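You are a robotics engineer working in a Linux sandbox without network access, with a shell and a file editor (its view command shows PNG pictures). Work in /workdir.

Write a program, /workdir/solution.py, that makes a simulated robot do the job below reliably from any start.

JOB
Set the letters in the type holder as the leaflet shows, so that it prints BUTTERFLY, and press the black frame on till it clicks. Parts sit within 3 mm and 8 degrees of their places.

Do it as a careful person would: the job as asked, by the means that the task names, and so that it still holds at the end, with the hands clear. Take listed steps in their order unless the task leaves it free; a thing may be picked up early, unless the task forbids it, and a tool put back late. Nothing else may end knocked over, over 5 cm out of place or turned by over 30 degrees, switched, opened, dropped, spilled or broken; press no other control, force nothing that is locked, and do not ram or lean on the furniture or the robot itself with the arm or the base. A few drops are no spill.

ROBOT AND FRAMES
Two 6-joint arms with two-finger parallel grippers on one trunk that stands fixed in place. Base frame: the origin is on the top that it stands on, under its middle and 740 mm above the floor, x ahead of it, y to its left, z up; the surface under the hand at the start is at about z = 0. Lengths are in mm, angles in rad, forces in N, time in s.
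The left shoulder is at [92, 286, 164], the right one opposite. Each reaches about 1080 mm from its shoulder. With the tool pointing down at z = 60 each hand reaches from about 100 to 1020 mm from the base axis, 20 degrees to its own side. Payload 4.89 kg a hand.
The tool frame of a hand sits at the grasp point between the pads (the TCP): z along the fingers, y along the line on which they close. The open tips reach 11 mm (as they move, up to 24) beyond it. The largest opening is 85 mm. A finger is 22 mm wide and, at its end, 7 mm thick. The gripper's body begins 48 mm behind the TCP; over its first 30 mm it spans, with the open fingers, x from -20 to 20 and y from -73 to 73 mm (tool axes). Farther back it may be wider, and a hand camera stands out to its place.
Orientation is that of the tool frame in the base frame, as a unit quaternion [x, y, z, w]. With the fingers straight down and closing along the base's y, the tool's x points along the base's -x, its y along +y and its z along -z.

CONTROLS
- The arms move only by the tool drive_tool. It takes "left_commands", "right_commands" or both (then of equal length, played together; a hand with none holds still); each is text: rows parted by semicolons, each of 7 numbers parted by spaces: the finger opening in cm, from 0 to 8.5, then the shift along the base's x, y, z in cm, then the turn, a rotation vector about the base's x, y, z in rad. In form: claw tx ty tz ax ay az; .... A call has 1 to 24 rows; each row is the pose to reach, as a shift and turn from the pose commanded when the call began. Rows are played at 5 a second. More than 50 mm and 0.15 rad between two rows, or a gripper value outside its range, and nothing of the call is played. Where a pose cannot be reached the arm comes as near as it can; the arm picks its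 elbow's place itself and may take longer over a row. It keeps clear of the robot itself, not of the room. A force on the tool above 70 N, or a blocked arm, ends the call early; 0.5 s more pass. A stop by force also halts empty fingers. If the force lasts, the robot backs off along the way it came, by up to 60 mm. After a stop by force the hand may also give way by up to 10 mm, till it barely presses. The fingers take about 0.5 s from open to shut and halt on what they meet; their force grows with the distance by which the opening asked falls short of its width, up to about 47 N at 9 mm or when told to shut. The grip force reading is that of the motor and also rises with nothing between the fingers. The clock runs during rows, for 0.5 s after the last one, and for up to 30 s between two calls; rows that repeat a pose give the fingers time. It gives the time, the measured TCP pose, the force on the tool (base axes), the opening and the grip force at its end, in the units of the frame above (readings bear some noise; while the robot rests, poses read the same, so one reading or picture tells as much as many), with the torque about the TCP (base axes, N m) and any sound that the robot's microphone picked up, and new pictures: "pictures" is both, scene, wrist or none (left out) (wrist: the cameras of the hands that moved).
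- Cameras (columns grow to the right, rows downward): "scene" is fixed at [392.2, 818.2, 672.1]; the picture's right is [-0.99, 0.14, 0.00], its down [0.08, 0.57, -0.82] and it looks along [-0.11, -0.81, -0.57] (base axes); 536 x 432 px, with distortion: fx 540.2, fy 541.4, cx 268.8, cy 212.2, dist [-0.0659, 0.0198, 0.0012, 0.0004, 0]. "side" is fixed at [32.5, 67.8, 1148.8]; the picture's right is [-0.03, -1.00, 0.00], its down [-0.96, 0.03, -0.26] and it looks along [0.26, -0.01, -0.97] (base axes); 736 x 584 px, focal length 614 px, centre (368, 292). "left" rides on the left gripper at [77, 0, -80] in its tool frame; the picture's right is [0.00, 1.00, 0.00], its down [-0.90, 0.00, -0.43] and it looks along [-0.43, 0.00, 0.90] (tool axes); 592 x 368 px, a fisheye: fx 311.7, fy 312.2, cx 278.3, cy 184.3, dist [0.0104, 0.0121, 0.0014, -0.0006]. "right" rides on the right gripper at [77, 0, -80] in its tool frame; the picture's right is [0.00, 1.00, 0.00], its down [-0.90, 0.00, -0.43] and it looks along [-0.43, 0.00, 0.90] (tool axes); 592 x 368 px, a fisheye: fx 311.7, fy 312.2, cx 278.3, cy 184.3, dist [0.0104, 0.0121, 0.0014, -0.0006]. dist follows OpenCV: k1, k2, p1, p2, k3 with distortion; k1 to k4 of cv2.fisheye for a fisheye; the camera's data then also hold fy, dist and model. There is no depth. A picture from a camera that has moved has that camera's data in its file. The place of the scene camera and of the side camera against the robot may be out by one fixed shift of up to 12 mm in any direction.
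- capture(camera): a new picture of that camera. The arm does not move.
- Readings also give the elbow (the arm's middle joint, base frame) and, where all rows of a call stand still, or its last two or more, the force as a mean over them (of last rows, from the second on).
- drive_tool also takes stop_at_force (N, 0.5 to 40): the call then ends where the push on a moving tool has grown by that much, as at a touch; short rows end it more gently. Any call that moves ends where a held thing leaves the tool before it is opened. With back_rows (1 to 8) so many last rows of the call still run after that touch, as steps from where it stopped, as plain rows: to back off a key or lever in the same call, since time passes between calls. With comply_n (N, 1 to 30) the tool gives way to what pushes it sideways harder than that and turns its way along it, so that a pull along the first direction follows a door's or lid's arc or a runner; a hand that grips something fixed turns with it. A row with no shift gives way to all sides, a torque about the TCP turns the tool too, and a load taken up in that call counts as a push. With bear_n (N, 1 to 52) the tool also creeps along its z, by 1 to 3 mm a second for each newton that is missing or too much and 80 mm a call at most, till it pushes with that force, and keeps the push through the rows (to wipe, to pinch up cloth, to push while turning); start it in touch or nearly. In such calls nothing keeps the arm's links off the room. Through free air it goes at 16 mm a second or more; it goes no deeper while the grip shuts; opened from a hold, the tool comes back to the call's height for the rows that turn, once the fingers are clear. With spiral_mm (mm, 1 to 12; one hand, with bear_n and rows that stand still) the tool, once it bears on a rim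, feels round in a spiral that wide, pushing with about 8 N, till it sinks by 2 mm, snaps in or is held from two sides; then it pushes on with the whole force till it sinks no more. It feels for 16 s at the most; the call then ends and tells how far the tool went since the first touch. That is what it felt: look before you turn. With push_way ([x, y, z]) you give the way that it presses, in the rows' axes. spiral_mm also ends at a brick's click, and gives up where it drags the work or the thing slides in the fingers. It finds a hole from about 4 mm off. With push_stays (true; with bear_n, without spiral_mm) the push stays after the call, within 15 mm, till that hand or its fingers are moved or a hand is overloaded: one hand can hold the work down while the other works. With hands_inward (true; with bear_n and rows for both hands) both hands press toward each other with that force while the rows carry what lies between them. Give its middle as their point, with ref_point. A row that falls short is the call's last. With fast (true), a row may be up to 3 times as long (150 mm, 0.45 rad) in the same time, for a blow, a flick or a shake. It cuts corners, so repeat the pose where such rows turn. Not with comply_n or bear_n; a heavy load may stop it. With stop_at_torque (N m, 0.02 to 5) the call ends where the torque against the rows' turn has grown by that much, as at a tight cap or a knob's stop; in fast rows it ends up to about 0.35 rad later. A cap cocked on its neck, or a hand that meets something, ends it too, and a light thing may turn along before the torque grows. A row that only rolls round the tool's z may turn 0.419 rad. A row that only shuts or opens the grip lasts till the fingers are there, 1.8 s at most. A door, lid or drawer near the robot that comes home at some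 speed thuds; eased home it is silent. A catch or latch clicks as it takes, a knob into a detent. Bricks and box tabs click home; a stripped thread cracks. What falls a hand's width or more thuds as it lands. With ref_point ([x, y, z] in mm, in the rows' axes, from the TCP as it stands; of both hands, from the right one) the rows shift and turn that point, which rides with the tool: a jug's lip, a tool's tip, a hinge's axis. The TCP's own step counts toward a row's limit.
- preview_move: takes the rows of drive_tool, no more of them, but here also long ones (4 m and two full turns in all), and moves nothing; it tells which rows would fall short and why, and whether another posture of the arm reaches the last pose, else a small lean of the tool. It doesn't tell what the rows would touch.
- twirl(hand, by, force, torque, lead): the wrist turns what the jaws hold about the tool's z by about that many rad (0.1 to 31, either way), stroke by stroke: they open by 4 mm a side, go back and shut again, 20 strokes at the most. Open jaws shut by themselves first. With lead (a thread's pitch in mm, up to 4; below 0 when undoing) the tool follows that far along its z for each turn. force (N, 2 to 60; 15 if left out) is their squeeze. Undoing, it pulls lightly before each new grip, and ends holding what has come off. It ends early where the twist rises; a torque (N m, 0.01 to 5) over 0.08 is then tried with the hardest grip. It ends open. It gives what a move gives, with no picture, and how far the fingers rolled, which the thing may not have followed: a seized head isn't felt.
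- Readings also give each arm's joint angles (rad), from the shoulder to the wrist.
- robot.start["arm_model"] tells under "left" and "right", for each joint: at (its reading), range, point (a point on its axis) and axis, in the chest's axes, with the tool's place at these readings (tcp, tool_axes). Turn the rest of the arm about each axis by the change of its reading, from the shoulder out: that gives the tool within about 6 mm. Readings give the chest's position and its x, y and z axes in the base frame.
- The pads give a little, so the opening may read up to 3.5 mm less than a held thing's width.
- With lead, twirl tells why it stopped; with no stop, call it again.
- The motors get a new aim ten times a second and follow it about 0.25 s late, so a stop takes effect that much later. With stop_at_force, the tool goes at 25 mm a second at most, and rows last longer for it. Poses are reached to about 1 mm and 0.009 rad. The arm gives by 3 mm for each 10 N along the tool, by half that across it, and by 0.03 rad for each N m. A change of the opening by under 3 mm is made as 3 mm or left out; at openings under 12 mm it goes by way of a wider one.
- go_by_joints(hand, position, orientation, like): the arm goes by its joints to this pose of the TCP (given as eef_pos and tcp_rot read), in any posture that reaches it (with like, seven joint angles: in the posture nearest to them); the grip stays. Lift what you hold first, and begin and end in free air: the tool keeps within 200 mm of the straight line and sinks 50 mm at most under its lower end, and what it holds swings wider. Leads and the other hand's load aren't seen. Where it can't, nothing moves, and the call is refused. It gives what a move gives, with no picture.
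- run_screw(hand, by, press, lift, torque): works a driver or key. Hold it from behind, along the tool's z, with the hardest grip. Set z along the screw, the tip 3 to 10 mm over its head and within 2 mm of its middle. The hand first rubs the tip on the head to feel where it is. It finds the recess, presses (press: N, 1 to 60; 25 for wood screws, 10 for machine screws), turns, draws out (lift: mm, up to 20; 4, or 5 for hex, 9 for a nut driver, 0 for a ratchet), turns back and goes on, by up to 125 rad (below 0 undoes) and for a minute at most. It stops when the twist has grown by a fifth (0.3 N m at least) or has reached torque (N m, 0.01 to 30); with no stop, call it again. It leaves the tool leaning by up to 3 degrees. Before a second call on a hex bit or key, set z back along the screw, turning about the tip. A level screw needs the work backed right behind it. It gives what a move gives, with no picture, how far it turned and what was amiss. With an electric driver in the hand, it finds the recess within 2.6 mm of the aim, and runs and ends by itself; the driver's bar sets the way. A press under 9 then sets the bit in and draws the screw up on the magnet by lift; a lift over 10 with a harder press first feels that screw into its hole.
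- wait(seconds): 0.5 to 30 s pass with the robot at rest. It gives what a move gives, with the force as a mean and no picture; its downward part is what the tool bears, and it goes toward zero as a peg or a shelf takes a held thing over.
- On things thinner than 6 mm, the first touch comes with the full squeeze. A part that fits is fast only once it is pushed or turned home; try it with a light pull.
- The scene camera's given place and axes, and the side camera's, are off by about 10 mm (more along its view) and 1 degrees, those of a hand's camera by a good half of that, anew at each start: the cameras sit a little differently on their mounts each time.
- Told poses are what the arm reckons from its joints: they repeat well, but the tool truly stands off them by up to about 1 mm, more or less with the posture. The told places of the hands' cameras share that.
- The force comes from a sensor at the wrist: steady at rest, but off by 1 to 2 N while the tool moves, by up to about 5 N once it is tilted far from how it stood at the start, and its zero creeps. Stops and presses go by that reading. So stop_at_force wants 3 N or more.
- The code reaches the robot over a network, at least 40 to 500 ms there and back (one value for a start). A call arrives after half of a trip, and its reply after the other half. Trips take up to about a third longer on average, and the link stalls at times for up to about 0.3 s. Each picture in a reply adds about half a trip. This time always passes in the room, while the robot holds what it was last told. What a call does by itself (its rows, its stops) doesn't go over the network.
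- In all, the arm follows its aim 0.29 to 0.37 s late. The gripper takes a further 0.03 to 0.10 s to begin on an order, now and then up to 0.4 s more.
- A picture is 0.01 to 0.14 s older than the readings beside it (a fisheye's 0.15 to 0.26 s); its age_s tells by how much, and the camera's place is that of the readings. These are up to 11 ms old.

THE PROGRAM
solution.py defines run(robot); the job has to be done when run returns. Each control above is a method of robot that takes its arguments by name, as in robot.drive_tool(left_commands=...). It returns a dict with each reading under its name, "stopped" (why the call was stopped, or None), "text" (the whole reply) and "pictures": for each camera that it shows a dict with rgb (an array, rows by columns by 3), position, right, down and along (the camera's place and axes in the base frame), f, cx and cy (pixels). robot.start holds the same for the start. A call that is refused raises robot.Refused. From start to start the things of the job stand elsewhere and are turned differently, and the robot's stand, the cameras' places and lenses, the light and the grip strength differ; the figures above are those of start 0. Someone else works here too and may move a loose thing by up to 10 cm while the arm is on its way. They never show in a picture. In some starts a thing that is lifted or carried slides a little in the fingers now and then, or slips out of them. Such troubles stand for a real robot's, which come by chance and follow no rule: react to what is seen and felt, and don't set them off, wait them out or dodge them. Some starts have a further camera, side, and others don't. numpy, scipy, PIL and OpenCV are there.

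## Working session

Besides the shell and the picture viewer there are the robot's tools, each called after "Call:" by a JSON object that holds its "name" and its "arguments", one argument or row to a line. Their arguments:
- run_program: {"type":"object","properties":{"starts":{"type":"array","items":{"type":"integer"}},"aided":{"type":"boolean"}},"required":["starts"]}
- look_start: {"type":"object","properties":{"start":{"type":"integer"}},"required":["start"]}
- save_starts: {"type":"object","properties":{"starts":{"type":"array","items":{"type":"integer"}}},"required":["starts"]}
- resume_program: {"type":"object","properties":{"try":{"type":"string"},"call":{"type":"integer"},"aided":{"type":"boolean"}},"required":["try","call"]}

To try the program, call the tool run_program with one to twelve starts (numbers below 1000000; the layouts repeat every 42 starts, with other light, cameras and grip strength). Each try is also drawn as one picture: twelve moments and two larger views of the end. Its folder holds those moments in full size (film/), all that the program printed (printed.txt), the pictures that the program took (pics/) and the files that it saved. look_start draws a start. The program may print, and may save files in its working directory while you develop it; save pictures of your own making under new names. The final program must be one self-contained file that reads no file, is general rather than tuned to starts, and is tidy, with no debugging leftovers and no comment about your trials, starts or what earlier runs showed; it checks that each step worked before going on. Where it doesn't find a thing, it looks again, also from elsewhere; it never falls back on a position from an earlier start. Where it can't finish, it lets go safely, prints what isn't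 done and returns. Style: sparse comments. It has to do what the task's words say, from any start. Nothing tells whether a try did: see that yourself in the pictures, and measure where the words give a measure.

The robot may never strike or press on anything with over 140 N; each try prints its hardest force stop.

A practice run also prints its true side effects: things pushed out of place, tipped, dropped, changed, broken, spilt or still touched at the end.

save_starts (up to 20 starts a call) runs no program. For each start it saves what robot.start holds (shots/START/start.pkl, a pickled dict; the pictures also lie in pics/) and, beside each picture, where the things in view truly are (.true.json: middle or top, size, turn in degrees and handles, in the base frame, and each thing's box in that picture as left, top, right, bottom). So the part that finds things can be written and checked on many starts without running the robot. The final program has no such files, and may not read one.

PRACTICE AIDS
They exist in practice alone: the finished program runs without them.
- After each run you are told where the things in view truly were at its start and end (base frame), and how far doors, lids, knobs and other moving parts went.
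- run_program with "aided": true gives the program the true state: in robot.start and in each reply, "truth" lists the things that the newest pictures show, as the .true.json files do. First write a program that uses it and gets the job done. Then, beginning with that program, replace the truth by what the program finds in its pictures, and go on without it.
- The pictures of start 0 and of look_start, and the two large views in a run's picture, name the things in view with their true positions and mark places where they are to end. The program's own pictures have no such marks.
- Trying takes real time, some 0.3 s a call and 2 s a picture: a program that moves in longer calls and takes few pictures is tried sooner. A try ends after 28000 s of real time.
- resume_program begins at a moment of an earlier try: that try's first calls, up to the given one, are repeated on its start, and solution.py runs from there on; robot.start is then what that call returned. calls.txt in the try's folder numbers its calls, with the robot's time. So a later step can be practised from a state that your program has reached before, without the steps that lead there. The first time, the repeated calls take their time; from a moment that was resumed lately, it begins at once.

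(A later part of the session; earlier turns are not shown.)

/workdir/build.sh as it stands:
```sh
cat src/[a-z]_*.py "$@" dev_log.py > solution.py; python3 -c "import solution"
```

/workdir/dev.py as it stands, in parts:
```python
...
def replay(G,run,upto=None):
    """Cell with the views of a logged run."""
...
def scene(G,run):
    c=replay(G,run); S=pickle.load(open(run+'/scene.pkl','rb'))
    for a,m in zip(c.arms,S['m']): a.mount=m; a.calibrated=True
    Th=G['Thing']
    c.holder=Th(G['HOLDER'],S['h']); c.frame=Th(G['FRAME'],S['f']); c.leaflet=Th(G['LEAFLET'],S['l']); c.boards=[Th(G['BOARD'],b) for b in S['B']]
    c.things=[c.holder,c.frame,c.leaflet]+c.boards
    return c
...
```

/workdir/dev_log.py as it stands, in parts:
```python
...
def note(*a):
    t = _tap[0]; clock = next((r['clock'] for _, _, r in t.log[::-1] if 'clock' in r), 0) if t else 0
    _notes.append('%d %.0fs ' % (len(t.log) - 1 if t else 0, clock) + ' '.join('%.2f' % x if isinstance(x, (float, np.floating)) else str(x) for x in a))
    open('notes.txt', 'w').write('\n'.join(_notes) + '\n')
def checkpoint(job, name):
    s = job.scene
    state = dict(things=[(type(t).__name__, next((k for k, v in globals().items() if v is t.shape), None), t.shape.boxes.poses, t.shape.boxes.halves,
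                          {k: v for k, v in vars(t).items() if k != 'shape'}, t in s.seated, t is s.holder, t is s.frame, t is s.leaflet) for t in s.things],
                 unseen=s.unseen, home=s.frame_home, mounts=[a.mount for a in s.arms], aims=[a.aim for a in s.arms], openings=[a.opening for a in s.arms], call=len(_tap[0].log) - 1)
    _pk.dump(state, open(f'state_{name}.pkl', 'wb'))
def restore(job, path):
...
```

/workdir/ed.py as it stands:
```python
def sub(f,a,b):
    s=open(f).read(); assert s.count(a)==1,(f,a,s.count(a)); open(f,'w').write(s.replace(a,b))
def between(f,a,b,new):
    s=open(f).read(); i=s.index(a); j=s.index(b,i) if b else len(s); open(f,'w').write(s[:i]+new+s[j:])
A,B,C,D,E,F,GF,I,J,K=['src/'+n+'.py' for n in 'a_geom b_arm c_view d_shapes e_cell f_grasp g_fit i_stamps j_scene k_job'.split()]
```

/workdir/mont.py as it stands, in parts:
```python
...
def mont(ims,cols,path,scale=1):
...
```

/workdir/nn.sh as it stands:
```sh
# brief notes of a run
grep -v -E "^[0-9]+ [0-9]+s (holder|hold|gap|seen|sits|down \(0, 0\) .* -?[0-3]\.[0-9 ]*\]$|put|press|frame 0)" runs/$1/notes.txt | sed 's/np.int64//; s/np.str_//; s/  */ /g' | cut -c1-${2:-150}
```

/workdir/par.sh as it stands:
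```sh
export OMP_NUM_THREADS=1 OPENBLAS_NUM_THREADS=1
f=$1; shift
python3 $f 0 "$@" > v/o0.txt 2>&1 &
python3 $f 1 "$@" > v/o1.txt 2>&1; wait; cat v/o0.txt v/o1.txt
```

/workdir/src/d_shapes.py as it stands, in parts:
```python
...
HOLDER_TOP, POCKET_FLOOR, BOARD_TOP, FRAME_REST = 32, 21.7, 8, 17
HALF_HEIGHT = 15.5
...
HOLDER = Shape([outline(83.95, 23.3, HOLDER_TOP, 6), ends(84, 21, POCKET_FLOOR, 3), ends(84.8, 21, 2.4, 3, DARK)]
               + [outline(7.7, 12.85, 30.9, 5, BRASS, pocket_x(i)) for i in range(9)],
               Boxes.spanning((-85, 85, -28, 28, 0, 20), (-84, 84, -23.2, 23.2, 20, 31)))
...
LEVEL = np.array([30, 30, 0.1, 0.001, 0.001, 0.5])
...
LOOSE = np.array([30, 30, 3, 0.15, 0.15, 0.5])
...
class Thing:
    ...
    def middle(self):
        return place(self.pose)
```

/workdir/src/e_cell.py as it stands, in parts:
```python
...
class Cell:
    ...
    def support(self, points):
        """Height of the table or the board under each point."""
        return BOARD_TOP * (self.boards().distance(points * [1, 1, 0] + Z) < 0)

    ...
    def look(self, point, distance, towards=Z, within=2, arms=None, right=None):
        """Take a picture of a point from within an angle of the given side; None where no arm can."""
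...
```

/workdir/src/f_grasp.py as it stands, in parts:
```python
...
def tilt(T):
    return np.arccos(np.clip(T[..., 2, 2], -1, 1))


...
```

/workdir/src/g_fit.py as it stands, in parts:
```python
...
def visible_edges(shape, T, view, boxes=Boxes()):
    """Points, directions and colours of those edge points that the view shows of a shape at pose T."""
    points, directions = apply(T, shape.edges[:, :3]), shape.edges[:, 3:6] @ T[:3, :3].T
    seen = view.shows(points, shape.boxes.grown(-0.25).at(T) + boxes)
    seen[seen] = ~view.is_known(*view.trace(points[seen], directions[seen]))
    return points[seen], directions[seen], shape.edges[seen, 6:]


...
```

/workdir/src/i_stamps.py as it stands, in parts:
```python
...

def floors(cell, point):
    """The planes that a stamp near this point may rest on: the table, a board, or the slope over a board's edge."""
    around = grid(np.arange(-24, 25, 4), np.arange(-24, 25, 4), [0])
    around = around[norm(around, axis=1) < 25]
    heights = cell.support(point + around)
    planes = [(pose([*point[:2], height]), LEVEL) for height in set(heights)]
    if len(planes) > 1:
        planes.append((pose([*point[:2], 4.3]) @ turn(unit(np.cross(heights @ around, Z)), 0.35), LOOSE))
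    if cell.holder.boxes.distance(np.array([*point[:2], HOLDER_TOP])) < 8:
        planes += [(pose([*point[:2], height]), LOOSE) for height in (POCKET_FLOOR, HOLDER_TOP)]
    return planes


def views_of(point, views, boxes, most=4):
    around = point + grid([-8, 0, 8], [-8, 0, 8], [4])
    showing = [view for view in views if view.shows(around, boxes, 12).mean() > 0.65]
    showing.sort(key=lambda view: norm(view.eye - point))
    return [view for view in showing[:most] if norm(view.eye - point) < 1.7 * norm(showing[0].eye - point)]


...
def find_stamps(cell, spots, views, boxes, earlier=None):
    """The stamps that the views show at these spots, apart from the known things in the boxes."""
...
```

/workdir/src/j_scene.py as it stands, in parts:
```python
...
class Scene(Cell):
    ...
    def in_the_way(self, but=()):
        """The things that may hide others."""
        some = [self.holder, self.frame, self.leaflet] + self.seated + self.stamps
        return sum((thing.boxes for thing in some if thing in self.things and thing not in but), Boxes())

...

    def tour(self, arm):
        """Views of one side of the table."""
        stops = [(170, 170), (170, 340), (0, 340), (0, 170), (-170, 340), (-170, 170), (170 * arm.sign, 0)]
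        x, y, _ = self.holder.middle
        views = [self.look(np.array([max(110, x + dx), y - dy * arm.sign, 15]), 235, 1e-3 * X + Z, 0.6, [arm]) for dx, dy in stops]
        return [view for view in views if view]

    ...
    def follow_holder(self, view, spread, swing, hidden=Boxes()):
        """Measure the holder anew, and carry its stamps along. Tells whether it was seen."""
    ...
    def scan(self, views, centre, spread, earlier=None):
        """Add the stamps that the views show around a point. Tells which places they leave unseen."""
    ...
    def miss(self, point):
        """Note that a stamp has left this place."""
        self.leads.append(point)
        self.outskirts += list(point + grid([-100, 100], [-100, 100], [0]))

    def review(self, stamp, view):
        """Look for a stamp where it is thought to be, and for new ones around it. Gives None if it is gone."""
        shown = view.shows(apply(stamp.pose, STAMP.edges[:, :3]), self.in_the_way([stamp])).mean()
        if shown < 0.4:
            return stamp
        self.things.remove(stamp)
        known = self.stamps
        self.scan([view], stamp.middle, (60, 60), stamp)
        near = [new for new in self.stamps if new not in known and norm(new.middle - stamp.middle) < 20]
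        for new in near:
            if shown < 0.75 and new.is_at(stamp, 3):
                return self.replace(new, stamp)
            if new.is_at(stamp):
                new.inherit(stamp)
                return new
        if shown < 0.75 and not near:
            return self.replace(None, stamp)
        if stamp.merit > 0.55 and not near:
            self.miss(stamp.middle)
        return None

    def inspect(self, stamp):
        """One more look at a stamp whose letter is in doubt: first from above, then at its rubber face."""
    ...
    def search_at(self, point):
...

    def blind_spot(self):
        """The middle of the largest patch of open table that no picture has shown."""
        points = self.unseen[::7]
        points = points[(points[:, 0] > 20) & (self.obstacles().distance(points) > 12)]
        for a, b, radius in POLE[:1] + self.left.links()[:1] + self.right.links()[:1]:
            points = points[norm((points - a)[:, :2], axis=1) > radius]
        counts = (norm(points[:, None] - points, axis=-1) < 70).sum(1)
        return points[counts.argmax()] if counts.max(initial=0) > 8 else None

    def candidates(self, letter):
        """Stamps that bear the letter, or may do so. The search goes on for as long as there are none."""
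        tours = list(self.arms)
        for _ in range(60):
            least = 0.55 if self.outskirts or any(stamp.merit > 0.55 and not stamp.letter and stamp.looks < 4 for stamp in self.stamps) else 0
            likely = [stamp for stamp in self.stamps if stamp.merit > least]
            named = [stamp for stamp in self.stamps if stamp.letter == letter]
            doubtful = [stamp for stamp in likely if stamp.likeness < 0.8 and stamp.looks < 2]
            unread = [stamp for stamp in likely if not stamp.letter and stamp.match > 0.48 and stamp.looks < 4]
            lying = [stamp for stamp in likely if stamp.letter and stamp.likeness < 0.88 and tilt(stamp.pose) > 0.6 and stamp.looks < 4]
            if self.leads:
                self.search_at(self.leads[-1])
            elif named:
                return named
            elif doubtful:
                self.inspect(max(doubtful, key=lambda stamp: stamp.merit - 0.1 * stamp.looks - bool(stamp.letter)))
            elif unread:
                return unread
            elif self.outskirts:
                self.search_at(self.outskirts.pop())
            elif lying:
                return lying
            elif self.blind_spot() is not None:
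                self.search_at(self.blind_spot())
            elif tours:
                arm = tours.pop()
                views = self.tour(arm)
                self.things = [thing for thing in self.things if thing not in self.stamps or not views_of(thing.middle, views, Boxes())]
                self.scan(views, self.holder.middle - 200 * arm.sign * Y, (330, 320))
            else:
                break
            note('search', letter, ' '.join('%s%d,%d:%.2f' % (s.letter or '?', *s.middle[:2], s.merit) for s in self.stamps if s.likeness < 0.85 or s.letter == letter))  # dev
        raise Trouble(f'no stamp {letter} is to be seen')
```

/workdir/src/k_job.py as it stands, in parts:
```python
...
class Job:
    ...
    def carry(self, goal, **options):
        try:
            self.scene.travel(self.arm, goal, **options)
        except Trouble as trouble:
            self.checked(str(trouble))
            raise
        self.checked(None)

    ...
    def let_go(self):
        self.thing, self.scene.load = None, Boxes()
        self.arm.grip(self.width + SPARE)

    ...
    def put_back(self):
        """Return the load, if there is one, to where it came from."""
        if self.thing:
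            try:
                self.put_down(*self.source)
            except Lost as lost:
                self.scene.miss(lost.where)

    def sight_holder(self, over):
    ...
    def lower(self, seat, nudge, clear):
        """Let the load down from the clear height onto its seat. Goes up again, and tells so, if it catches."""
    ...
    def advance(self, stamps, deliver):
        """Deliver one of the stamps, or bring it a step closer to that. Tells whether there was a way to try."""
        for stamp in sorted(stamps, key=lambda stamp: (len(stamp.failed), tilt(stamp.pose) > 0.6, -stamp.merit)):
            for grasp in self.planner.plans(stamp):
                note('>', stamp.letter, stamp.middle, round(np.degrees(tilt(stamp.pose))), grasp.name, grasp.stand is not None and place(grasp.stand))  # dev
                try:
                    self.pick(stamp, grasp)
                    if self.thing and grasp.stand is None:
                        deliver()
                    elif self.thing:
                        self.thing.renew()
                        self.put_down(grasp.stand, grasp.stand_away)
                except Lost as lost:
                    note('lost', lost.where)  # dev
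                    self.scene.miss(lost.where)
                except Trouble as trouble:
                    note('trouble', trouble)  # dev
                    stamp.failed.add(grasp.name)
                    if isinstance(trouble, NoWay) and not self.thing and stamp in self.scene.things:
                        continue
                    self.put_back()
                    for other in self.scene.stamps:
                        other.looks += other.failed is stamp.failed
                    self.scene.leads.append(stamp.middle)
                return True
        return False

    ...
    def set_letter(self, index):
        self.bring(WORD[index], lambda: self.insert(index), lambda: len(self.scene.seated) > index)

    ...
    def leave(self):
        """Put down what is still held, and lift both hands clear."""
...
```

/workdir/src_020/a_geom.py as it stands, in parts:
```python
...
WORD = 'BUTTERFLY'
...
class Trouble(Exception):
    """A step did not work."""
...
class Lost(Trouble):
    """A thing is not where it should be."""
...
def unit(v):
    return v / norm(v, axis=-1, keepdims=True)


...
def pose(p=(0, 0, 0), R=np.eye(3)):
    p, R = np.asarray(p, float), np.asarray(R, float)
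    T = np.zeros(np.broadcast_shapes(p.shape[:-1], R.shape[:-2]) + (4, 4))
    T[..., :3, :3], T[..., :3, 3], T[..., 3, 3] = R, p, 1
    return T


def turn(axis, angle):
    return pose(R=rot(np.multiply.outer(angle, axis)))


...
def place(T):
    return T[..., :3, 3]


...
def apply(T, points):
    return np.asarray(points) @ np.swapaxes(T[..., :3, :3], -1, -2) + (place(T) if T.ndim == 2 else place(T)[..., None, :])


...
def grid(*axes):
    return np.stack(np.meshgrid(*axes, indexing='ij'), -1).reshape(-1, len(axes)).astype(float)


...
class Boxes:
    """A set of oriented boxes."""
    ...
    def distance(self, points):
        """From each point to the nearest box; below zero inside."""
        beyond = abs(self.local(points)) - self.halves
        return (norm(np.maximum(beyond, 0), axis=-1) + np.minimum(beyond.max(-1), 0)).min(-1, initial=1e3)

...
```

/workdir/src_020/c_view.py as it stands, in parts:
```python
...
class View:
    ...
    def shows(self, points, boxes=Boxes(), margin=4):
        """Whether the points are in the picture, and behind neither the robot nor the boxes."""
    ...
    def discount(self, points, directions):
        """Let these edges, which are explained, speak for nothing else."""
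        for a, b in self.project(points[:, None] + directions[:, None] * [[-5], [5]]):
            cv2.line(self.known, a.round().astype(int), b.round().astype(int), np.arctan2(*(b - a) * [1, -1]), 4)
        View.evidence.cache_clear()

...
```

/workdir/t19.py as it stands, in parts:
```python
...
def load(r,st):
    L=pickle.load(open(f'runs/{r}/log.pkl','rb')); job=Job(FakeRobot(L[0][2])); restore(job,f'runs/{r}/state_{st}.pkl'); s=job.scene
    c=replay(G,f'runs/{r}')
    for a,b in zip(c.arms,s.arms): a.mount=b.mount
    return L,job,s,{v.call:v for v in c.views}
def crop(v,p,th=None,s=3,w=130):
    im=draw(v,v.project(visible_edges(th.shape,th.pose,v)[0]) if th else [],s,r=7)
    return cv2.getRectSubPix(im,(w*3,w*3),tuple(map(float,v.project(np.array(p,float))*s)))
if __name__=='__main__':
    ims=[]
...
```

```bash
cd /workdir; cat v/mc.txt; cat v/plan.txt; cat /tmp/bash_jobs.1000/1211666e0ad9/rc 2>/dev/null; grep -l "lost" runs/0[23]*/notes.txt | while read f; do grep -h " lost " $f | sed "s|^|$(dirname $f | cut -c6-) |"; done | sed 's/  */ /g' | cut -c1-70
```

```text
110 {(18, 0): 42, (14, 0): 45, (24, 0): 12, (31, 0): 11}
NONE 38 2 [ -26. -149.    7.] -167 1.5
93 {(31, 0): 12, (14, 0): 38, (24, 0): 14, (18, 0): 26, (31, 0.55): 1, None: 1, (24, 0.3): 1}
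0 t(207,110 T90):l f13 k0 w18 l0.9 a101 r(209,61 T90):l f14 k0 w18 l0.5 a77
6 u(162,-354 T0):r f18 k0 w18 l0.9 a112 t(281,-385 T0):l f12 k0 w18 l0.0 a224
8 u(233,-393 T0):l f19 k0 w18 l0.0 a224
12 t(298,-231 T0):r f21 k0 w18 l0.0 a224
18 b(346,444 T0):l f15 k0 w18 l0.0 a224 u(158,-235 T0):l f15 k0 w18 l0.0 a224 l(259,388 T0):r f15 k0 w18 l0.0 a224
26 u(179,-447 T0):r f17 k0 w14 l1.0 a201
32 u(84,-308 T0):r f17 k0 w14 l1.0 a111 t(202,316 T0):r f17 k0 w18 l0.0 a224
34 u(171,-390 T0):r f17 k0 w14 l0.9 a112
38 t(189,334 T0):r f15 k0 w18 l0.0 a224
40 u(37,-309 T0):r f16 k0 w18 l0.9 a69
3 l(148,26 T0):l f19 k0 w18 l0.0 a224
11 u(143,-344 T0):r f17 k0 w18 l0.9 a69
19 y(514,78 T90):l f137 k0.55 w31 l0.0 a187 y(514,78 T90):l f137 k0.55 w31 l0.0 a187
21 u(144,-351 T0):r f12 k0 w18 l0.9 a69
23 u(123,-272 T90):l f13 k0 w18 l0.0 a56
25 l(178,38 T90):l f19 k0 w18 l0.5 a77
39 u(223,-357 T0):l f22 k0 w18 l0.0 a224
41 f(268,-256 T0):l f17 k0 w18 l0.0 a224
0
020_start85 33 124s lost [307.59 443.49 17.76]
020_start85 131 347s lost [259.8 86. 119.7]
020_start85 237 617s lost [266.6 51.8 119.5]
025_start118 64 210s lost [311.7 -79.5 120.6]
026_start135 40 139s lost [303.2 119.4 119.5]
026_start139 142 379s lost [291.8 137.4 120.4]
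027_start107 244 639s lost [ 240.1 -111.3 120.4]
027_start132 70 223s lost [338.4 -85.9 120.5]
028_start85 0 617s lost [266.6 51.8 119. ]
029_start107 0 635s lost [ 240. -111. 120.]
029_start107 36 720s lost [ 252.4 -208.7 120.2]
031_start156 160 540s lost [189.8 47.9 120.5]
031_start156 209 682s lost [407.7 232.3 120.1]
031_start156 222 720s lost [316.31 72.23 37.61]
```

```bash
cd /workdir && cat x_spare.py; python3 - <<'E'
from ed import *
sub(J,'''    def tour(self, arm):
        """Views of one side of the table."""''','''    def tour(self, arm, slant=0):
        """Views of one side of the table."""''')
sub(J,"235, 1e-3 * X + Z, 0.6, [arm])","235, Z + (slant + 1e-3) * X, 0.6, [arm])")
sub(J,"        tours = list(self.arms)\n","        tours = list(itertools.product(self.arms, (0, 0.5)))\n        tours.sort(key=lambda tour: tour[1])\n")
sub(J,'''                arm = tours.pop()
                views = self.tour(arm)
                self.things = [thing for thing in self.things if thing not in self.stamps or not views_of(thing.middle, views, Boxes())]
''','''                arm, slant = tours.pop()
                views = self.tour(arm, slant)
                for stamp in self.stamps:
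                    if (stamp.likeness < 0.85 or not slant) and views_of(stamp.middle, views, Boxes()):
                        self.things.remove(stamp)
''')
sub(J,"        tours = list(itertools.product(self.arms, (0, 0.5)))\n        tours.sort(key=lambda tour: tour[1])\n","        tours = [(arm, slant) for slant in (0, 0.5) for arm in self.arms]\n")
E
cat > x_drop.py <<'E'


SRC, STATE, FIRST, SEED, SPREAD = '/workdir/runs/031_start142/state_s.pkl', 's', 0, 1, (14, 70)
def run(robot):
    job = Job(robot); restore(job, SRC)
    rng = np.random.default_rng(SEED); dropped = set(); plain = job.insert
    def insert(index):
        if index not in dropped:
            dropped.add(index)
            job.carry(job.scene.holder.pose @ pose([rng.uniform(-SPREAD[1], SPREAD[1]), rng.uniform(-SPREAD[0], SPREAD[0]), 82]) @ inv(job.held))
            where = place(job.arm.tcp); job.mishaps.append(where); job.let_go(); note('DROP', index, where)
            raise Lost(where)
        plain(index)
    job.insert = insert
    try:
        for index in range(FIRST, len(WORD)):
            job.set_letter(index); checkpoint(job, index)
    except Trouble as trouble:
        print(trouble, index)
    job.leave()
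E
bash build.sh x_drop.py; python3 -c "
import pickle; print(pickle.load(open('runs/031_start142/state_s.pkl','rb'))['call'])"; sed -n 29,33p runs/031_start142/calls.txt
```

```text
def run(robot):
    job = Job(robot); restore(job, '/workdir/runs/027_start107/state_8.pkl')
    for a in job.scene.arms: a.aim, a.opening = a.tcp, a.gap
    spares = {stamp.letter: stamp.pose for stamp in job.scene.stamps if stamp.likeness > 0.85 and stamp.letter not in WORD}
    print(list(spares))
    job.mishaps.append(np.array([240, -111, 120.]))
    sight = job.scene.sight_frame
    def first(hint):
        job.scene.sight_frame = sight
        raise Lost(job.mishaps[0])
    job.scene.sight_frame = first
    job.fit_frame()
    for letter, home in spares.items():
        job.restore_spare(letter, home)
    job.leave()
31
29 83.5 s drive_tool
30 85.6 s drive_tool
31 87.7 s drive_tool
32 122.7 s drive_tool
33 126.4 s drive_tool
```

```bash
cd /workdir && cat > x_drop0.py <<'E'


def run(robot):
    job = Job(robot); restore(job, '/workdir/runs/031_start142/state_s.pkl'); s = job.scene
    rng = np.random.default_rng(3)
    for n, stamp in enumerate([t for t in s.stamps if t.letter and tilt(t.pose) < 0.3]):
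        def drop():
            job.carry(s.holder.pose @ pose([rng.uniform(-70, 70), rng.uniform(-12, 12), 82]) @ inv(job.held))
            job.let_go(); note('DROP', stamp.letter, place(job.arm.tcp))
            for side in Z + 0.4 * X, Z - 0.4 * X:
                v = s.look(s.holder.middle + 30 * Z, 200, side, arms=[job.arm])
            for t in job.arm.reply.get('truth') or []:
                if t['name'].startswith('letter ' + stamp.letter.lower() + ' st'): note('TRUE', stamp.letter, np.array(t['centre']) - s.holder.middle, t['tilt'], t['yaw'])
        job.advance([stamp], drop)
    checkpoint(job, 0)
    job.leave()
E
bash build.sh x_drop0.py
```

```text
(no output)
```

Call:
{"name": "resume_program", "arguments": {
  "try": "031_start142",
  "call": 31,
  "aided": true
}}

```text
start 142: the program ran to its end; ended at 380 s after 110 calls; force stops 0; side effects: none; picture: runs/032_start142/film.png
truly, at the start (base frame, mm): letter b stamp middle [394.0, 78.0, 23.0], turned -173.0 degrees; letter u stamp middle [276.0, -362.0, 23.0], turned -158.0 degrees; letter t stamp middle [189.0, 27.0, 15.0], turned -4.0 degrees; letter t stamp middle [398.0, -453.0, 23.0], turned -6.0 degrees; letter e stamp middle [462.0, 111.0, 23.0], turned 100.0 degrees; letter r stamp middle [290.0, 214.0, 23.0], turned -72.0 degrees; letter f stamp middle [282.0, -292.0, 23.0], turned -98.0 degrees; letter l stamp middle [244.0, 53.0, 23.0], turned 146.0 degrees; letter y stamp middle [436.0, 254.0, 23.0], turned 36.0 degrees; clamp frame middle [442.0, -363.0, 21.0], turned -84.0 degrees; stamp leaflet middle [627.0, -148.0, 133.0], turned -89.0 degrees; floral fabric middle [387.0, 430.0, 24.0], its own corners [[320.0, 520.0, 5.0], [261.0, 424.0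, 0.0], [400.0, 341.0, 26.0], [510.0, 343.0, 1.0]], 23% lying open; letter a stamp middle [357.0, 228.0, 23.0], turned -90.0 degrees; letter v stamp middle [341.0, -314.0, 23.0], turned -79.0 degrees; type holder middle [317.0, -97.0, 16.0], turned -90.0 degrees; type board middle [363.0, -372.0, 9.0], turned -84.0 degrees
truly, at the end (base frame, mm): letter b stamp middle [310.0, -39.0, 47.0], turned -90.0 degrees; letter u stamp middle [309.0, -120.0, 53.0], turned 67.0 degrees; letter t stamp middle [338.0, -151.0, 39.0], turned -19.0 degrees; letter t stamp middle [322.0, -72.0, 53.0], turned -125.0 degrees; letter e stamp middle [198.0, -95.0, 11.0], turned 20.0 degrees; letter r stamp middle [450.0, -36.0, 7.0], turned -57.0 degrees; letter f stamp middle [222.0, 1.0, 7.0], turned -140.0 degrees; letter l stamp middle [322.0, -64.0, 39.0], turned -136.0 degrees; letter y stamp middle [482.0, -103.0, 7.0], turned -46.0 degrees; clamp frame middle [442.0, -363.0, 21.0], turned -84.0 degrees; letter p stamp middle [306.0, -165.0, 39.0], turned -165.0 degrees; letter a stamp middle [312.0, -112.0, 39.0], turned 102.0 degrees; type holder middle [317.0, -97.0, 16.0], turned -90.0 degrees; type board middle [363.0, -372.0, 9.0], turned -84.0 degrees; letter v stamp middle [512.0, -64.0, 7.0], turned 6.0 degrees; stamp leaflet middle [627.0, -148.0, 133.0], turned -89.0 degrees
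calls 111 real 318 cpu 31
```

```bash
cd /workdir; grep -E "DROP|TRUE" runs/032_start142/notes.txt | sed 's/  */ /g'; cat > t34.py <<'E'
from t19 import *
L=pickle.load(open('runs/032_start142/log.pkl','rb'))
_,job,s,_=load('031_start142','s')
c=replay(G,'runs/032_start142')
for a,b in zip(c.arms,s.arms): a.mount=b.mount
V={v.call:v for v in c.views}
drops=[int(l.split()[0]) for l in open('runs/032_start142/notes.txt') if 'DROP' in l]
if __name__=='__main__':
    ims=[]
    for d in drops:
        k=min(k for k in V if k>d); ims.append(crop(V[k],s.holder.middle+30*Z,None,1.2,110))
    mont(ims,4,'v/a.png')
E
python3 t34.py
```

```text
6 106s DROP B [310.3 -36. 103.3]
8 111s TRUE B [-5.96 58.97 47.03] 0 -90.00
14 125s DROP P [ 318.5 -136.8 103.4]
16 130s TRUE P [ -8.96 -67.03 39.03] 90 5.00
22 145s DROP V [314.9 -37.1 103.3]
24 150s TRUE V [195.04 32.97 7.03] 90 6.00
30 166s DROP A [308.3 -91. 103.4]
32 170s TRUE A [ -3.96 -14.03 39.03] 90 -53.00
38 188s DROP T [ 307.3 -126.7 102.9]
40 192s TRUE T [ 21.04 -53.03 39.03] 90 -28.00
40 192s TRUE T [ 81.04 -356.03 23.03] 0 -6.00
49 218s DROP L [317.3 -78.7 103.9]
51 224s TRUE L [ 5.04 28.97 39.03] 90 -145.00
59 246s DROP U [318.7 -84.5 103.1]
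61 251s TRUE U [ -7.96 -23.03 53.03] 90 109.00
67 270s DROP Y [ 327.8 -127.2 103.3]
69 275s TRUE Y [165.04 -6.03 7.03] 90 -46.00
77 295s DROP R [320.2 -63.7 103.1]
79 302s TRUE R [133.04 60.97 7.03] 90 -57.00
86 318s DROP T [ 312.1 -120.8 103. ]
88 324s TRUE T [ 21.04 -54.03 39.03] 90 -19.00
88 324s TRUE T [ -4.96 -29.03 76.03] 0 -89.00
97 345s DROP F [327.5 -24.3 103.2]
99 349s TRUE F [-94.96 97.97 7.03] 90 -140.00
107 374s DROP E [312.3 -66. 103.5]
109 378s TRUE E [-118.96 1.97 11.03] 99 20.00
```

View /workdir/v/a.png

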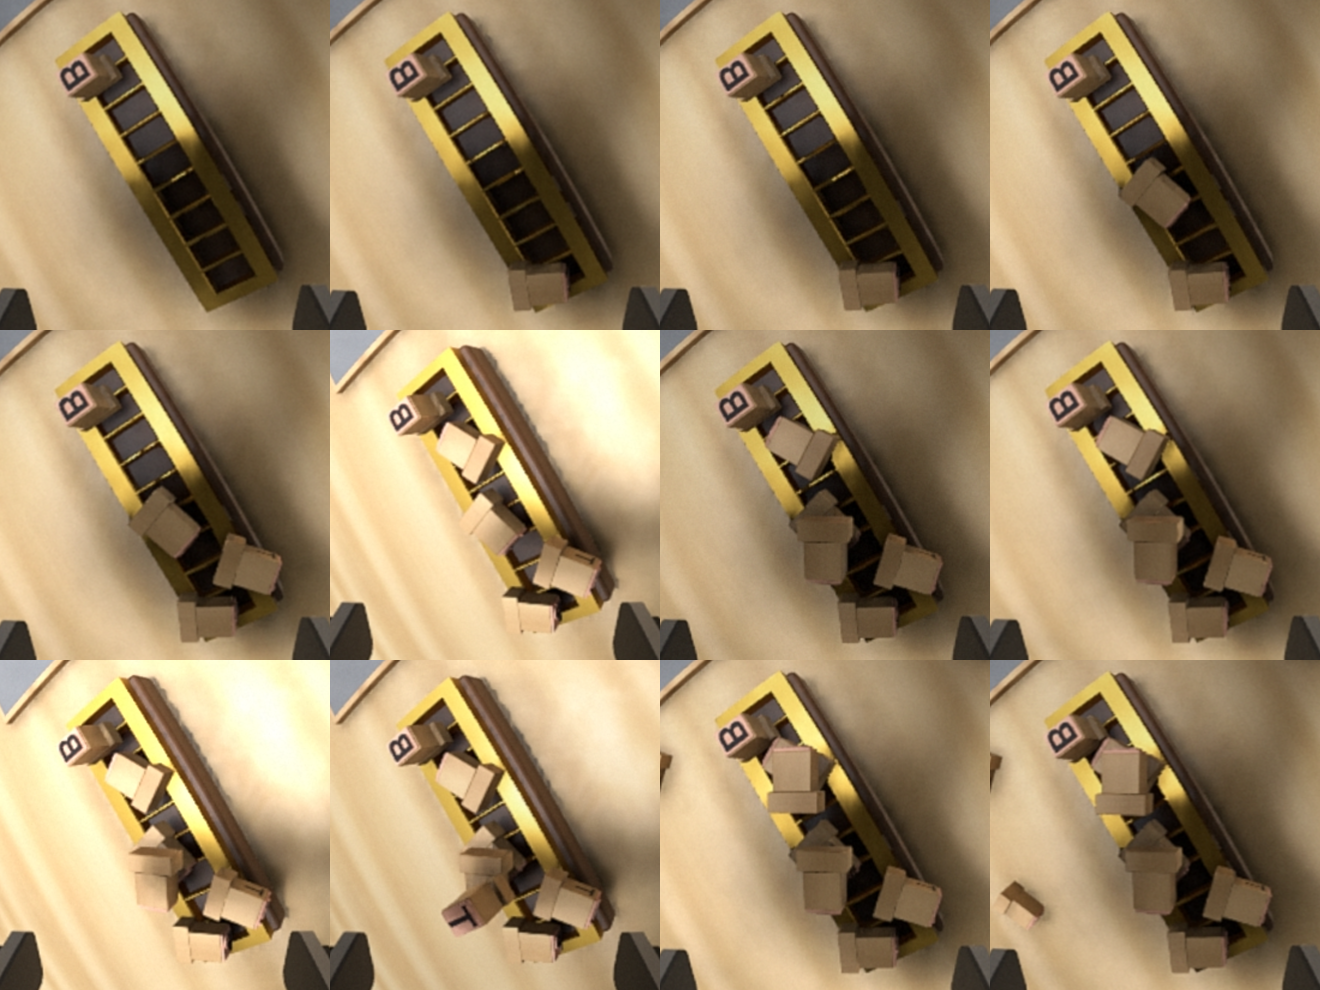

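```bash
cd /workdir && python3 - <<'E'
from ed import *
between(I,'def floors','def views_of','''def floors(cell, point):
    """The planes that a stamp near this point may rest on: the table, a board, the slope over its edge, or the holder."""
    if point[2] > HOLDER_TOP and cell.holder.boxes.distance(np.array([*point[:2], HOLDER_TOP])) < 8:
        planes = [(pose([*point[:2], HOLDER_TOP]), LEVEL), (pose([*point[:2], POCKET_FLOOR]), LOOSE)]
        if any(norm((stamp.middle - point)[:2]) < 22 for stamp in cell.seated):
            planes.append((pose([*point[:2], POCKET_FLOOR + 2 * HALF_HEIGHT]), LEVEL))
        return planes
    around = grid(np.arange(-24, 25, 4), np.arange(-24, 25, 4), [0])
    around = around[norm(around, axis=1) < 25]
    heights = cell.support(point + around)
    planes = [(pose([*point[:2], height]), LEVEL) for height in set(heights)]
    if len(planes) > 1:
        planes.append((pose([*point[:2], 4.3]) @ turn(unit(np.cross(heights @ around, Z)), 0.35), LOOSE))
    return planes


''')
sub(J,'''    def blind_spot(self):''','''    def search_holder(self):
        """Look for stamps that have fallen onto the holder."""
        views = [self.look(self.holder.middle + HOLDER_TOP * Z, 200, Z + side * X) for side in (0.35, -0.35)]
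        views = [view for view in views if view and self.follow_holder(view, 0, 0)]
        boxes = self.in_the_way()
        for view in views:
            view.discount(*visible_edges(HOLDER, self.holder.pose, view, boxes)[:2], 2)
        spots = apply(self.holder.pose, grid(np.arange(-72, 73, 24), [-11, 11], [HOLDER_TOP + 10]))
        self.things += [stamp for stamp in find_stamps(self, spots, views, boxes) if stamp.merit > 0.5]

    def blind_spot(self):''')
sub(J,"view.discount(*visible_edges(HOLDER, self.holder.pose, view, boxes)[:2], 2)","pass")
E
cat > t35.py <<'E'
from t34 import *
import time
def test(s,views,tag):
    s.look=lambda *a,it=iter(views),**k: next(it)
    before=list(s.things); t=time.time(); s.search_holder()
    print(tag,round(time.time()-t),[(x.letter,(x.middle-s.holder.middle).round().tolist(),round(np.degrees(tilt(x.pose))),round(float(x.merit),2)) for x in s.stamps if x not in before],flush=True)
    s.things=[x for x in s.things if x in before or not isinstance(x,Stamp)]
if sys.argv[1]=='0':
    for d in drops[:7]:
        ks=sorted(k for k in V if k>d)[:2]; test(s,[V[k] for k in ks],d)
else:
    for r,st in ('031_start142','s'),('031_start178','s'),('031_start156','s'),('031_start126','s'),('031_start156',3),('031_start140',6),('031_start154',2):
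        L,job,s,V=load(r,st); call=pickle.load(open(f'runs/{r}/state_{st}.pkl','rb'))['call']
        ks=[k for k in V if k<=call and V[k].shows(apply(s.holder.pose,grid([-70,0,70],[0],[40]))).mean()>0.6 and norm(V[k].eye-s.holder.middle)<300]
        test(s,[V[k] for k in (ks[-2:] if st=='s' else ks[-1:]*2)],(r,st,ks[-2:]))
E
bash par.sh t35.py
```

```text
6 6 [('B', [-7.0, 58.0, 47.0], 0, 0.92), (None, [-3.0, -0.0, 47.0], 0, 0.51)]
14 5 [('B', [-7.0, 58.0, 48.0], 0, 0.94), (None, [-9.0, -67.0, 39.0], 90, 0.7)]
22 6 [('B', [-7.0, 58.0, 47.0], 0, 0.96), (None, [-9.0, -67.0, 39.0], 90, 0.67)]
30 6 [('B', [-7.0, 59.0, 47.0], 0, 0.95), (None, [-4.0, -14.0, 39.0], 90, 0.68), (None, [-9.0, -67.0, 39.0], 90, 0.65)]
38 6 [('B', [-7.0, 59.0, 47.0], 0, 0.97), (None, [-11.0, -68.0, 39.0], 90, 0.65), (None, [-4.0, -14.0, 39.0], 90, 0.63), (None, [21.0, -53.0, 39.0], 90, 0.63)]
49 5 [('T', [21.0, -53.0, 39.0], 90, 0.93), ('B', [-7.0, 58.0, 48.0], 0, 0.92), (None, [-11.0, -68.0, 39.0], 90, 0.72), (None, [-4.0, -14.0, 39.0], 90, 0.68), (None, [5.0, 29.0, 39.0], 90, 0.64)]
59 6 [('B', [-7.0, 58.0, 47.0], 0, 0.93), (None, [21.0, -53.0, 39.0], 90, 0.65), (None, [-11.0, -68.0, 39.0], 90, 0.65), (None, [4.0, 29.0, 39.0], 90, 0.62)]
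('031_start142', 's', [23, 31]) 4 []
('031_start178', 's', [38, 43]) 4 []
('031_start156', 's', [28, 32]) 5 []
('031_start126', 's', [21, 23]) 6 [(None, [2.0, 14.0, 48.0], 180, 0.64), (None, [1.0, -47.0, 40.0], 167, 0.56)]
('031_start156', 3, [74, 78]) 3 [(None, [1.0, 67.0, 48.0], 0, 0.65), (None, [1.0, 38.0, 41.0], 4, 0.55)]
('031_start140', 6, [139, 143]) 2 []
('031_start154', 2, [68, 72]) 2 [(None, [1.0, 51.0, 42.0], 1, 0.64), (None, [1.0, 20.0, 38.0], 174, 0.58)]
```

```bash
cd /workdir && python3 - <<'E'
from ed import *
between(J,'''        boxes = self.in_the_way()
        for view in views:
            pass''','''    def blind_spot''','''        spots = apply(self.holder.pose, grid(np.arange(-72, 73, 24), [-11, 11], [HOLDER_TOP + 10]))
        found = find_stamps(self, spots, views, self.in_the_way())
        self.things += [stamp for stamp in found if stamp.likeness > 0.85 or stamp.merit > 0.5 and 0.6 < tilt(stamp.pose) < 2.5]

''')
sub(J,'''        for _ in range(60):
            least''','''        holder_searches = 2 * bool(self.outskirts)
        for _ in range(70):
            least''')
sub(J,'''            elif self.outskirts:
                self.search_at(self.outskirts.pop())
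''','''            elif holder_searches > (len(tours) > 2):
                holder_searches -= 1
                self.search_holder()
            elif self.outskirts:
                self.search_at(self.outskirts.pop())
''')
E
sed -n '/def candidates/,$p' src/j_scene.py
```

```text
    def candidates(self, letter):
        """Stamps that bear the letter, or may do so. The search goes on for as long as there are none."""
        tours = [(arm, slant) for slant in (0, 0.5) for arm in self.arms]
        holder_searches = 2 * bool(self.outskirts)
        for _ in range(70):
            least = 0.55 if self.outskirts or any(stamp.merit > 0.55 and not stamp.letter and stamp.looks < 4 for stamp in self.stamps) else 0
            likely = [stamp for stamp in self.stamps if stamp.merit > least]
            named = [stamp for stamp in self.stamps if stamp.letter == letter]
            doubtful = [stamp for stamp in likely if stamp.likeness < 0.8 and stamp.looks < 2]
            unread = [stamp for stamp in likely if not stamp.letter and stamp.match > 0.48 and stamp.looks < 4]
            lying = [stamp for stamp in likely if stamp.letter and stamp.likeness < 0.88 and tilt(stamp.pose) > 0.6 and stamp.looks < 4]
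            if self.leads:
                self.search_at(self.leads[-1])
            elif named:
                return named
            elif doubtful:
                self.inspect(max(doubtful, key=lambda stamp: stamp.merit - 0.1 * stamp.looks - bool(stamp.letter)))
            elif unread:
                return unread
            elif holder_searches > (len(tours) > 2):
                holder_searches -= 1
                self.search_holder()
            elif self.outskirts:
                self.search_at(self.outskirts.pop())
            elif lying:
                return lying
            elif self.blind_spot() is not None:
                self.search_at(self.blind_spot())
            elif tours:
                arm, slant = tours.pop()
                views = self.tour(arm, slant)
                for stamp in self.stamps:
                    if (stamp.likeness < 0.85 or not slant) and views_of(stamp.middle, views, Boxes()):
                        self.things.remove(stamp)
                self.scan(views, self.holder.middle - 200 * arm.sign * Y, (330, 320))
            else:
                break
            note('search', letter, ' '.join('%s%d,%d:%.2f' % (s.letter or '?', *s.middle[:2], s.merit) for s in self.stamps if s.likeness < 0.85 or s.letter == letter))  # dev
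        raise Trouble(f'no stamp {letter} is to be seen')
```

```bash
cd /workdir && python3 - <<'E'
from ed import *
between(J,"    def candidates(self, letter):",None,'''    def search_side(self, arm, slant):
        """Go over one side of the table again. Only the look from straight above drops what was read for sure."""
        views = self.tour(arm, slant)
        for stamp in self.stamps:
            if (stamp.likeness < 0.85 or not slant) and views_of(stamp.middle, views, Boxes()):
                self.things.remove(stamp)
        self.scan(views, self.holder.middle - 200 * arm.sign * Y, (330, 320))

    def candidates(self, letter):
        """Stamps that bear the letter, or may do so. The search goes on for as long as there are none."""
        resorts = [functools.partial(self.search_side, arm, slant) for slant in (0, 0.5) for arm in self.arms] + [self.search_holder]
        for _ in range(70):
            least = 0.55 if self.outskirts or any(stamp.merit > 0.55 and not stamp.letter and stamp.looks < 4 for stamp in self.stamps) else 0
            likely = [stamp for stamp in self.stamps if stamp.merit > least]
            named = [stamp for stamp in self.stamps if stamp.letter == letter]
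            on_holder = [stamp for stamp in self.stamps if stamp.middle[2] > HOLDER_TOP and stamp.looks < 3
                         and (stamp in named or tilt(stamp.pose) > 0.6)]
            doubtful = [stamp for stamp in likely if stamp.likeness < 0.8 and stamp.looks < 2]
            unread = [stamp for stamp in likely if not stamp.letter and stamp.match > 0.48 and stamp.looks < 4]
            lying = [stamp for stamp in likely if stamp.letter and stamp.likeness < 0.88 and tilt(stamp.pose) > 0.6 and stamp.looks < 4]
            if self.leads:
                self.search_at(self.leads[-1])
            elif on_holder or named:
                return on_holder or named
            elif doubtful:
                self.inspect(max(doubtful, key=lambda stamp: stamp.merit - 0.1 * stamp.looks - bool(stamp.letter)))
            elif unread:
                return unread
            elif self.outskirts:
                self.search_at(self.outskirts.pop())
            elif lying:
                return lying
            elif self.blind_spot() is not None:
                self.search_at(self.blind_spot())
            elif resorts:
                resorts.pop()()
            else:
                break
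            note('search', letter, ' '.join('%s%d,%d:%.2f' % (s.letter or '?', *s.middle[:2], s.merit) for s in self.stamps if s.likeness < 0.85 or s.letter == letter))  # dev
        raise Trouble(f'no stamp {letter} is to be seen')


''')
sub(K,'''                    note('lost', lost.where)  # dev
                    self.scene.miss(lost.where)
''','''                    note('lost', lost.where)  # dev
                    self.scene.track(lost.where)
''')
sub(K,'''            except Lost as lost:
                self.scene.miss(lost.where)
''','''            except Lost as lost:
                self.scene.track(lost.where)
''')
sub(J,'''    def review(self, stamp, view):''','''    def track(self, point):
        """Begin the search for a stamp that has fallen at this place."""
        self.miss(point)
        if self.holder.boxes.distance(point * [1, 1, 0]) < 80:
            self.search_holder()

    def review(self, stamp, view):''')
E
grep -n "put_back" src/k_job.py; sed -i 's/(14, 70)/(25, 80)/' x_drop.py; bash build.sh x_drop.py
```

```text
105:    def put_back(self):
222:                    self.put_back()
343:                self.put_back()
365:            self.put_back()
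```

Call:
{"name": "resume_program", "arguments": {
  "try": "031_start142",
  "call": 31
}}

```text
start 142: the program ran to its end; ended at 958 s after 305 calls; force stops 0; side effects: none; picture: runs/033_start142/film.png
truly, at the start (base frame, mm): letter b stamp middle [394.0, 78.0, 23.0], turned -173.0 degrees; letter u stamp middle [276.0, -362.0, 23.0], turned -158.0 degrees; letter t stamp middle [189.0, 27.0, 15.0], turned -4.0 degrees; letter t stamp middle [398.0, -453.0, 23.0], turned -6.0 degrees; letter e stamp middle [462.0, 111.0, 23.0], turned 100.0 degrees; letter r stamp middle [290.0, 214.0, 23.0], turned -72.0 degrees; letter f stamp middle [282.0, -292.0, 23.0], turned -98.0 degrees; letter l stamp middle [244.0, 53.0, 23.0], turned 146.0 degrees; letter y stamp middle [436.0, 254.0, 23.0], turned 36.0 degrees; clamp frame middle [442.0, -363.0, 21.0], turned -84.0 degrees; stamp leaflet middle [627.0, -148.0, 133.0], turned -89.0 degrees; floral fabric middle [387.0, 430.0, 24.0], its own corners [[320.0, 520.0, 5.0], [261.0, 424.0, 0.0], [400.0, 341.0, 26.0], [510.0, 343.0, 1.0]], 23% lying open; letter a stamp middle [357.0, 228.0, 23.0], turned -90.0 degrees; letter v stamp middle [341.0, -314.0, 23.0], turned -79.0 degrees; type holder middle [317.0, -97.0, 16.0], turned -90.0 degrees; type board middle [363.0, -372.0, 9.0], turned -84.0 degrees
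truly, at the end (base frame, mm): letter u stamp middle [317.0, -148.0, 37.0], turned -90.0 degrees; letter t stamp middle [317.0, -114.0, 37.0], turned -90.0 degrees; letter t stamp middle [316.0, -131.0, 37.0], turned -89.0 degrees; letter e stamp middle [317.0, -96.0, 37.0], turned -91.0 degrees; letter r stamp middle [317.0, -134.0, 68.0], turned -92.0 degrees; letter f stamp middle [282.0, -292.0, 23.0], turned -98.0 degrees; letter l stamp middle [244.0, 53.0, 23.0], turned 146.0 degrees; letter y stamp middle [436.0, 254.0, 23.0], turned 36.0 degrees; clamp frame middle [442.0, -363.0, 21.0], turned -84.0 degrees; type holder middle [317.0, -97.0, 16.0], turned -90.0 degrees; letter v stamp middle [341.0, -314.0, 23.0], turned -79.0 degrees; letter p stamp middle [357.0, 88.0, 23.0], turned -83.0 degrees; type board middle [363.0, -372.0, 9.0], turned -84.0 degrees; letter board middle [357.0, 158.0, 4.0], turned -90.0 degrees
no stamp R is to be seen 5
calls 306 real 1006 cpu 219
```

```bash
cd /workdir; bash nn.sh 033_start142 140 | grep -v "down (" | head -60
```

```text
0 88s > B [393.89 78.01 23.4 ] 0 ('left', 0.7, 'setting', 0) False
6 106s DROP 0 [339.4 -96. 103.4]
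6 106s lost [339.4 -96. 103.4]
9 121s search B ?392,-142:0.60
10 125s search B ?392,-142:0.40
11 128s search B ?392,-142:0.40
12 132s search B ?392,-142:0.56
12 132s search B ?392,-142:0.56
12 132s > None [ 392.96 -142.8 15.5 ] 180 ('right', 0.7, (9583), 0) [430. -80. 7.]
27 182s search B ?430,-77:0.58
28 185s search B B430,-77:0.82
28 185s > B [430.78 -77.11 6.98] 90 ('right', 0.7, (1627), 0) [430. -80. 15.5]
39 214s > B [429.83 -79.27 15.5 ] 0 ('right', 0.7, 'setting', 0) False
50 239s > U [ 275.97 -362.31 23.4 ] 0 ('left', 0.7, 'setting', 0) False
58 261s DROP 1 [338.7 -36.8 102.8]
58 261s lost [338.7 -36.8 102.8]
61 275s search U U390,-68:0.87
61 275s > U [390.25 -68.99 10.9 ] 99 ('right', 0.7, (4245), 0) [430. -60. 15.5]
73 311s > U [430.06 -59.44 15.5 ] 0 ('right', 0.7, 'setting', 0) False
86 344s > T [189.02 27.06 15.5 ] 0 ('right', 0.7, 'setting', 0) False
92 361s DROP 2 [313.6 -64. 103.4]
92 361s lost [313.6 -64. 103.4]
95 374s search T T398,-453:0.92 ?318,-62:0.63
95 374s > None [318.28 -62.06 39.01] 90 ('right', 0.7, (2302), 0) [430. -60. 15.5]
96 382s > T [318.23 -62.37 39.02] 90 ('right', 0.7, (409), 0) [430. -60. 15.5]
106 408s > T [ 398.06 -453.15 23.45] 0 ('right', 0.7, 'setting', 0) False
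125 442s > T [430.2 -60.38 15.5 ] 0 ('right', 0.7, 'setting', 0) False
131 455s DROP 3 [ 312.1 -146.3 103.6]
131 455s lost [ 312.1 -146.3 103.6]
132 458s HEARD thud
134 470s search T ?261,-190:0.62
136 473s search T ?261,-190:0.59
139 478s search T T261,-190:0.93
139 478s > T [ 261.47 -190.6 6.99] 90 ('right', 0.7, (35680), 0) [150. 0. 7.]
150 505s > T [150.6 -0.13 7. ] 90 ('right', 0.7, (3576), 0) [150. 0. 15.5]
159 531s > T [150.65 -0.23 15.5 ] 0 ('right', 0.7, 'setting', 0) False
178 566s > E [461.94 110.93 23.46] 0 ('left', 0.7, 'setting', 0) False
187 593s DROP 4 [ 292.9 -101.9 102.8]
187 593s lost [ 292.9 -101.9 102.8]
190 605s search E E274,-103:0.98
190 605s > E [ 274.01 -103.77 15.5 ] 0 ('right', 0.7, (3786), 0) [190. -40. 15.5]
202 636s > E [190.07 -39.84 15.5 ] 0 ('right', 0.7, 'setting', 0) False
221 674s > R [290.07 213.84 23.43] 0 ('right', 0.7, 'setting', 0) False
227 689s DROP 5 [ 317.8 -134.1 103.8]
227 689s lost [ 317.8 -134.1 103.8]
230 701s search R 
231 704s search R 
232 708s search R 
233 712s search R 
234 717s search R 
235 721s search R 
236 725s search R 
237 730s search R 
238 734s search R 
239 738s search R 
240 742s search R 
241 747s search R 
242 751s search R 
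243 756s search R 
244 761s search R 
```

```bash
cd /workdir && python3 - <<'E'
from ed import *
sub(J,"[-11, 11], [HOLDER_TOP + 10]))","[-11, 11], [HOLDER_TOP + 30]))")
E
cat > t36.py <<'E'
from t19 import *
L,job,s,V=load('033_start142',4)
ks=[k for k in V if 227<k<231]; print(ks)
s.things=[t for t in s.things if getattr(t,'letter','')!='R']
s.look=lambda *a,it=iter([V[k] for k in ks[:2]]),**k: next(it)
before=list(s.things); s.search_holder()
print([(x.letter,x.middle.round().tolist(),round(np.degrees(tilt(x.pose))),round(float(x.merit),2)) for x in s.stamps if x not in before])
E
python3 t36.py; bash par.sh t35.py; python3 -c "
import pickle; print(pickle.load(open('runs/033_start142/state_4.pkl','rb'))['call'])"; grep -n "^2[012][0-9] " runs/033_start142/calls.txt | sed -n '20,23p'; wc -l runs/033_start142/calls.txt; head -3 runs/033_start142/calls.txt
```

```text
[228, 229, 230]
[('R', [317.0, -135.0, 68.0], 0, 0.78)]
6 9 [('B', [-7.0, 58.0, 47.0], 0, 0.94)]
14 8 [('B', [-7.0, 58.0, 48.0], 0, 0.94), (None, [-9.0, -66.0, 39.0], 90, 0.69)]
22 8 [('B', [-7.0, 58.0, 47.0], 0, 0.95), (None, [-9.0, -67.0, 39.0], 90, 0.67)]
30 8 [('B', [-7.0, 59.0, 47.0], 0, 0.95), (None, [-4.0, -14.0, 39.0], 90, 0.68), (None, [-9.0, -67.0, 39.0], 90, 0.65)]
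38 7 [('B', [-7.0, 59.0, 47.0], 0, 0.96), (None, [-11.0, -68.0, 39.0], 90, 0.65), (None, [21.0, -53.0, 39.0], 90, 0.64), (None, [-4.0, -14.0, 39.0], 90, 0.62)]
49 8 [('T', [21.0, -53.0, 39.0], 90, 0.93), ('B', [-7.0, 58.0, 48.0], 0, 0.92), (None, [-11.0, -68.0, 39.0], 90, 0.72), (None, [-4.0, -14.0, 39.0], 90, 0.69), (None, [5.0, 29.0, 39.0], 90, 0.64)]
59 7 [('B', [-7.0, 58.0, 47.0], 0, 0.93), (None, [-11.0, -68.0, 39.0], 90, 0.65), (None, [21.0, -53.0, 39.0], 90, 0.64), (None, [4.0, 29.0, 39.0], 90, 0.63)]
('031_start142', 's', [23, 31]) 4 []
('031_start178', 's', [38, 43]) 6 []
('031_start156', 's', [28, 32]) 6 []
('031_start126', 's', [21, 23]) 7 [(None, [7.0, 0.0, 44.0], 99, 0.53)]
('031_start156', 3, [74, 78]) 9 []
('031_start140', 6, [139, 143]) 9 []
('031_start154', 2, [68, 72]) 7 [(None, [-1.0, -32.0, 64.0], 99, 0.58)]
221
219:219 596.2 s drive_tool
220:220 599.0 s drive_tool
221:221 605.2 s drive_tool
222:222 608.3 s preview_move
336 runs/033_start142/calls.txt
1 0.9 s drive_tool
2 1.8 s drive_tool
3 5.1 s drive_tool
```

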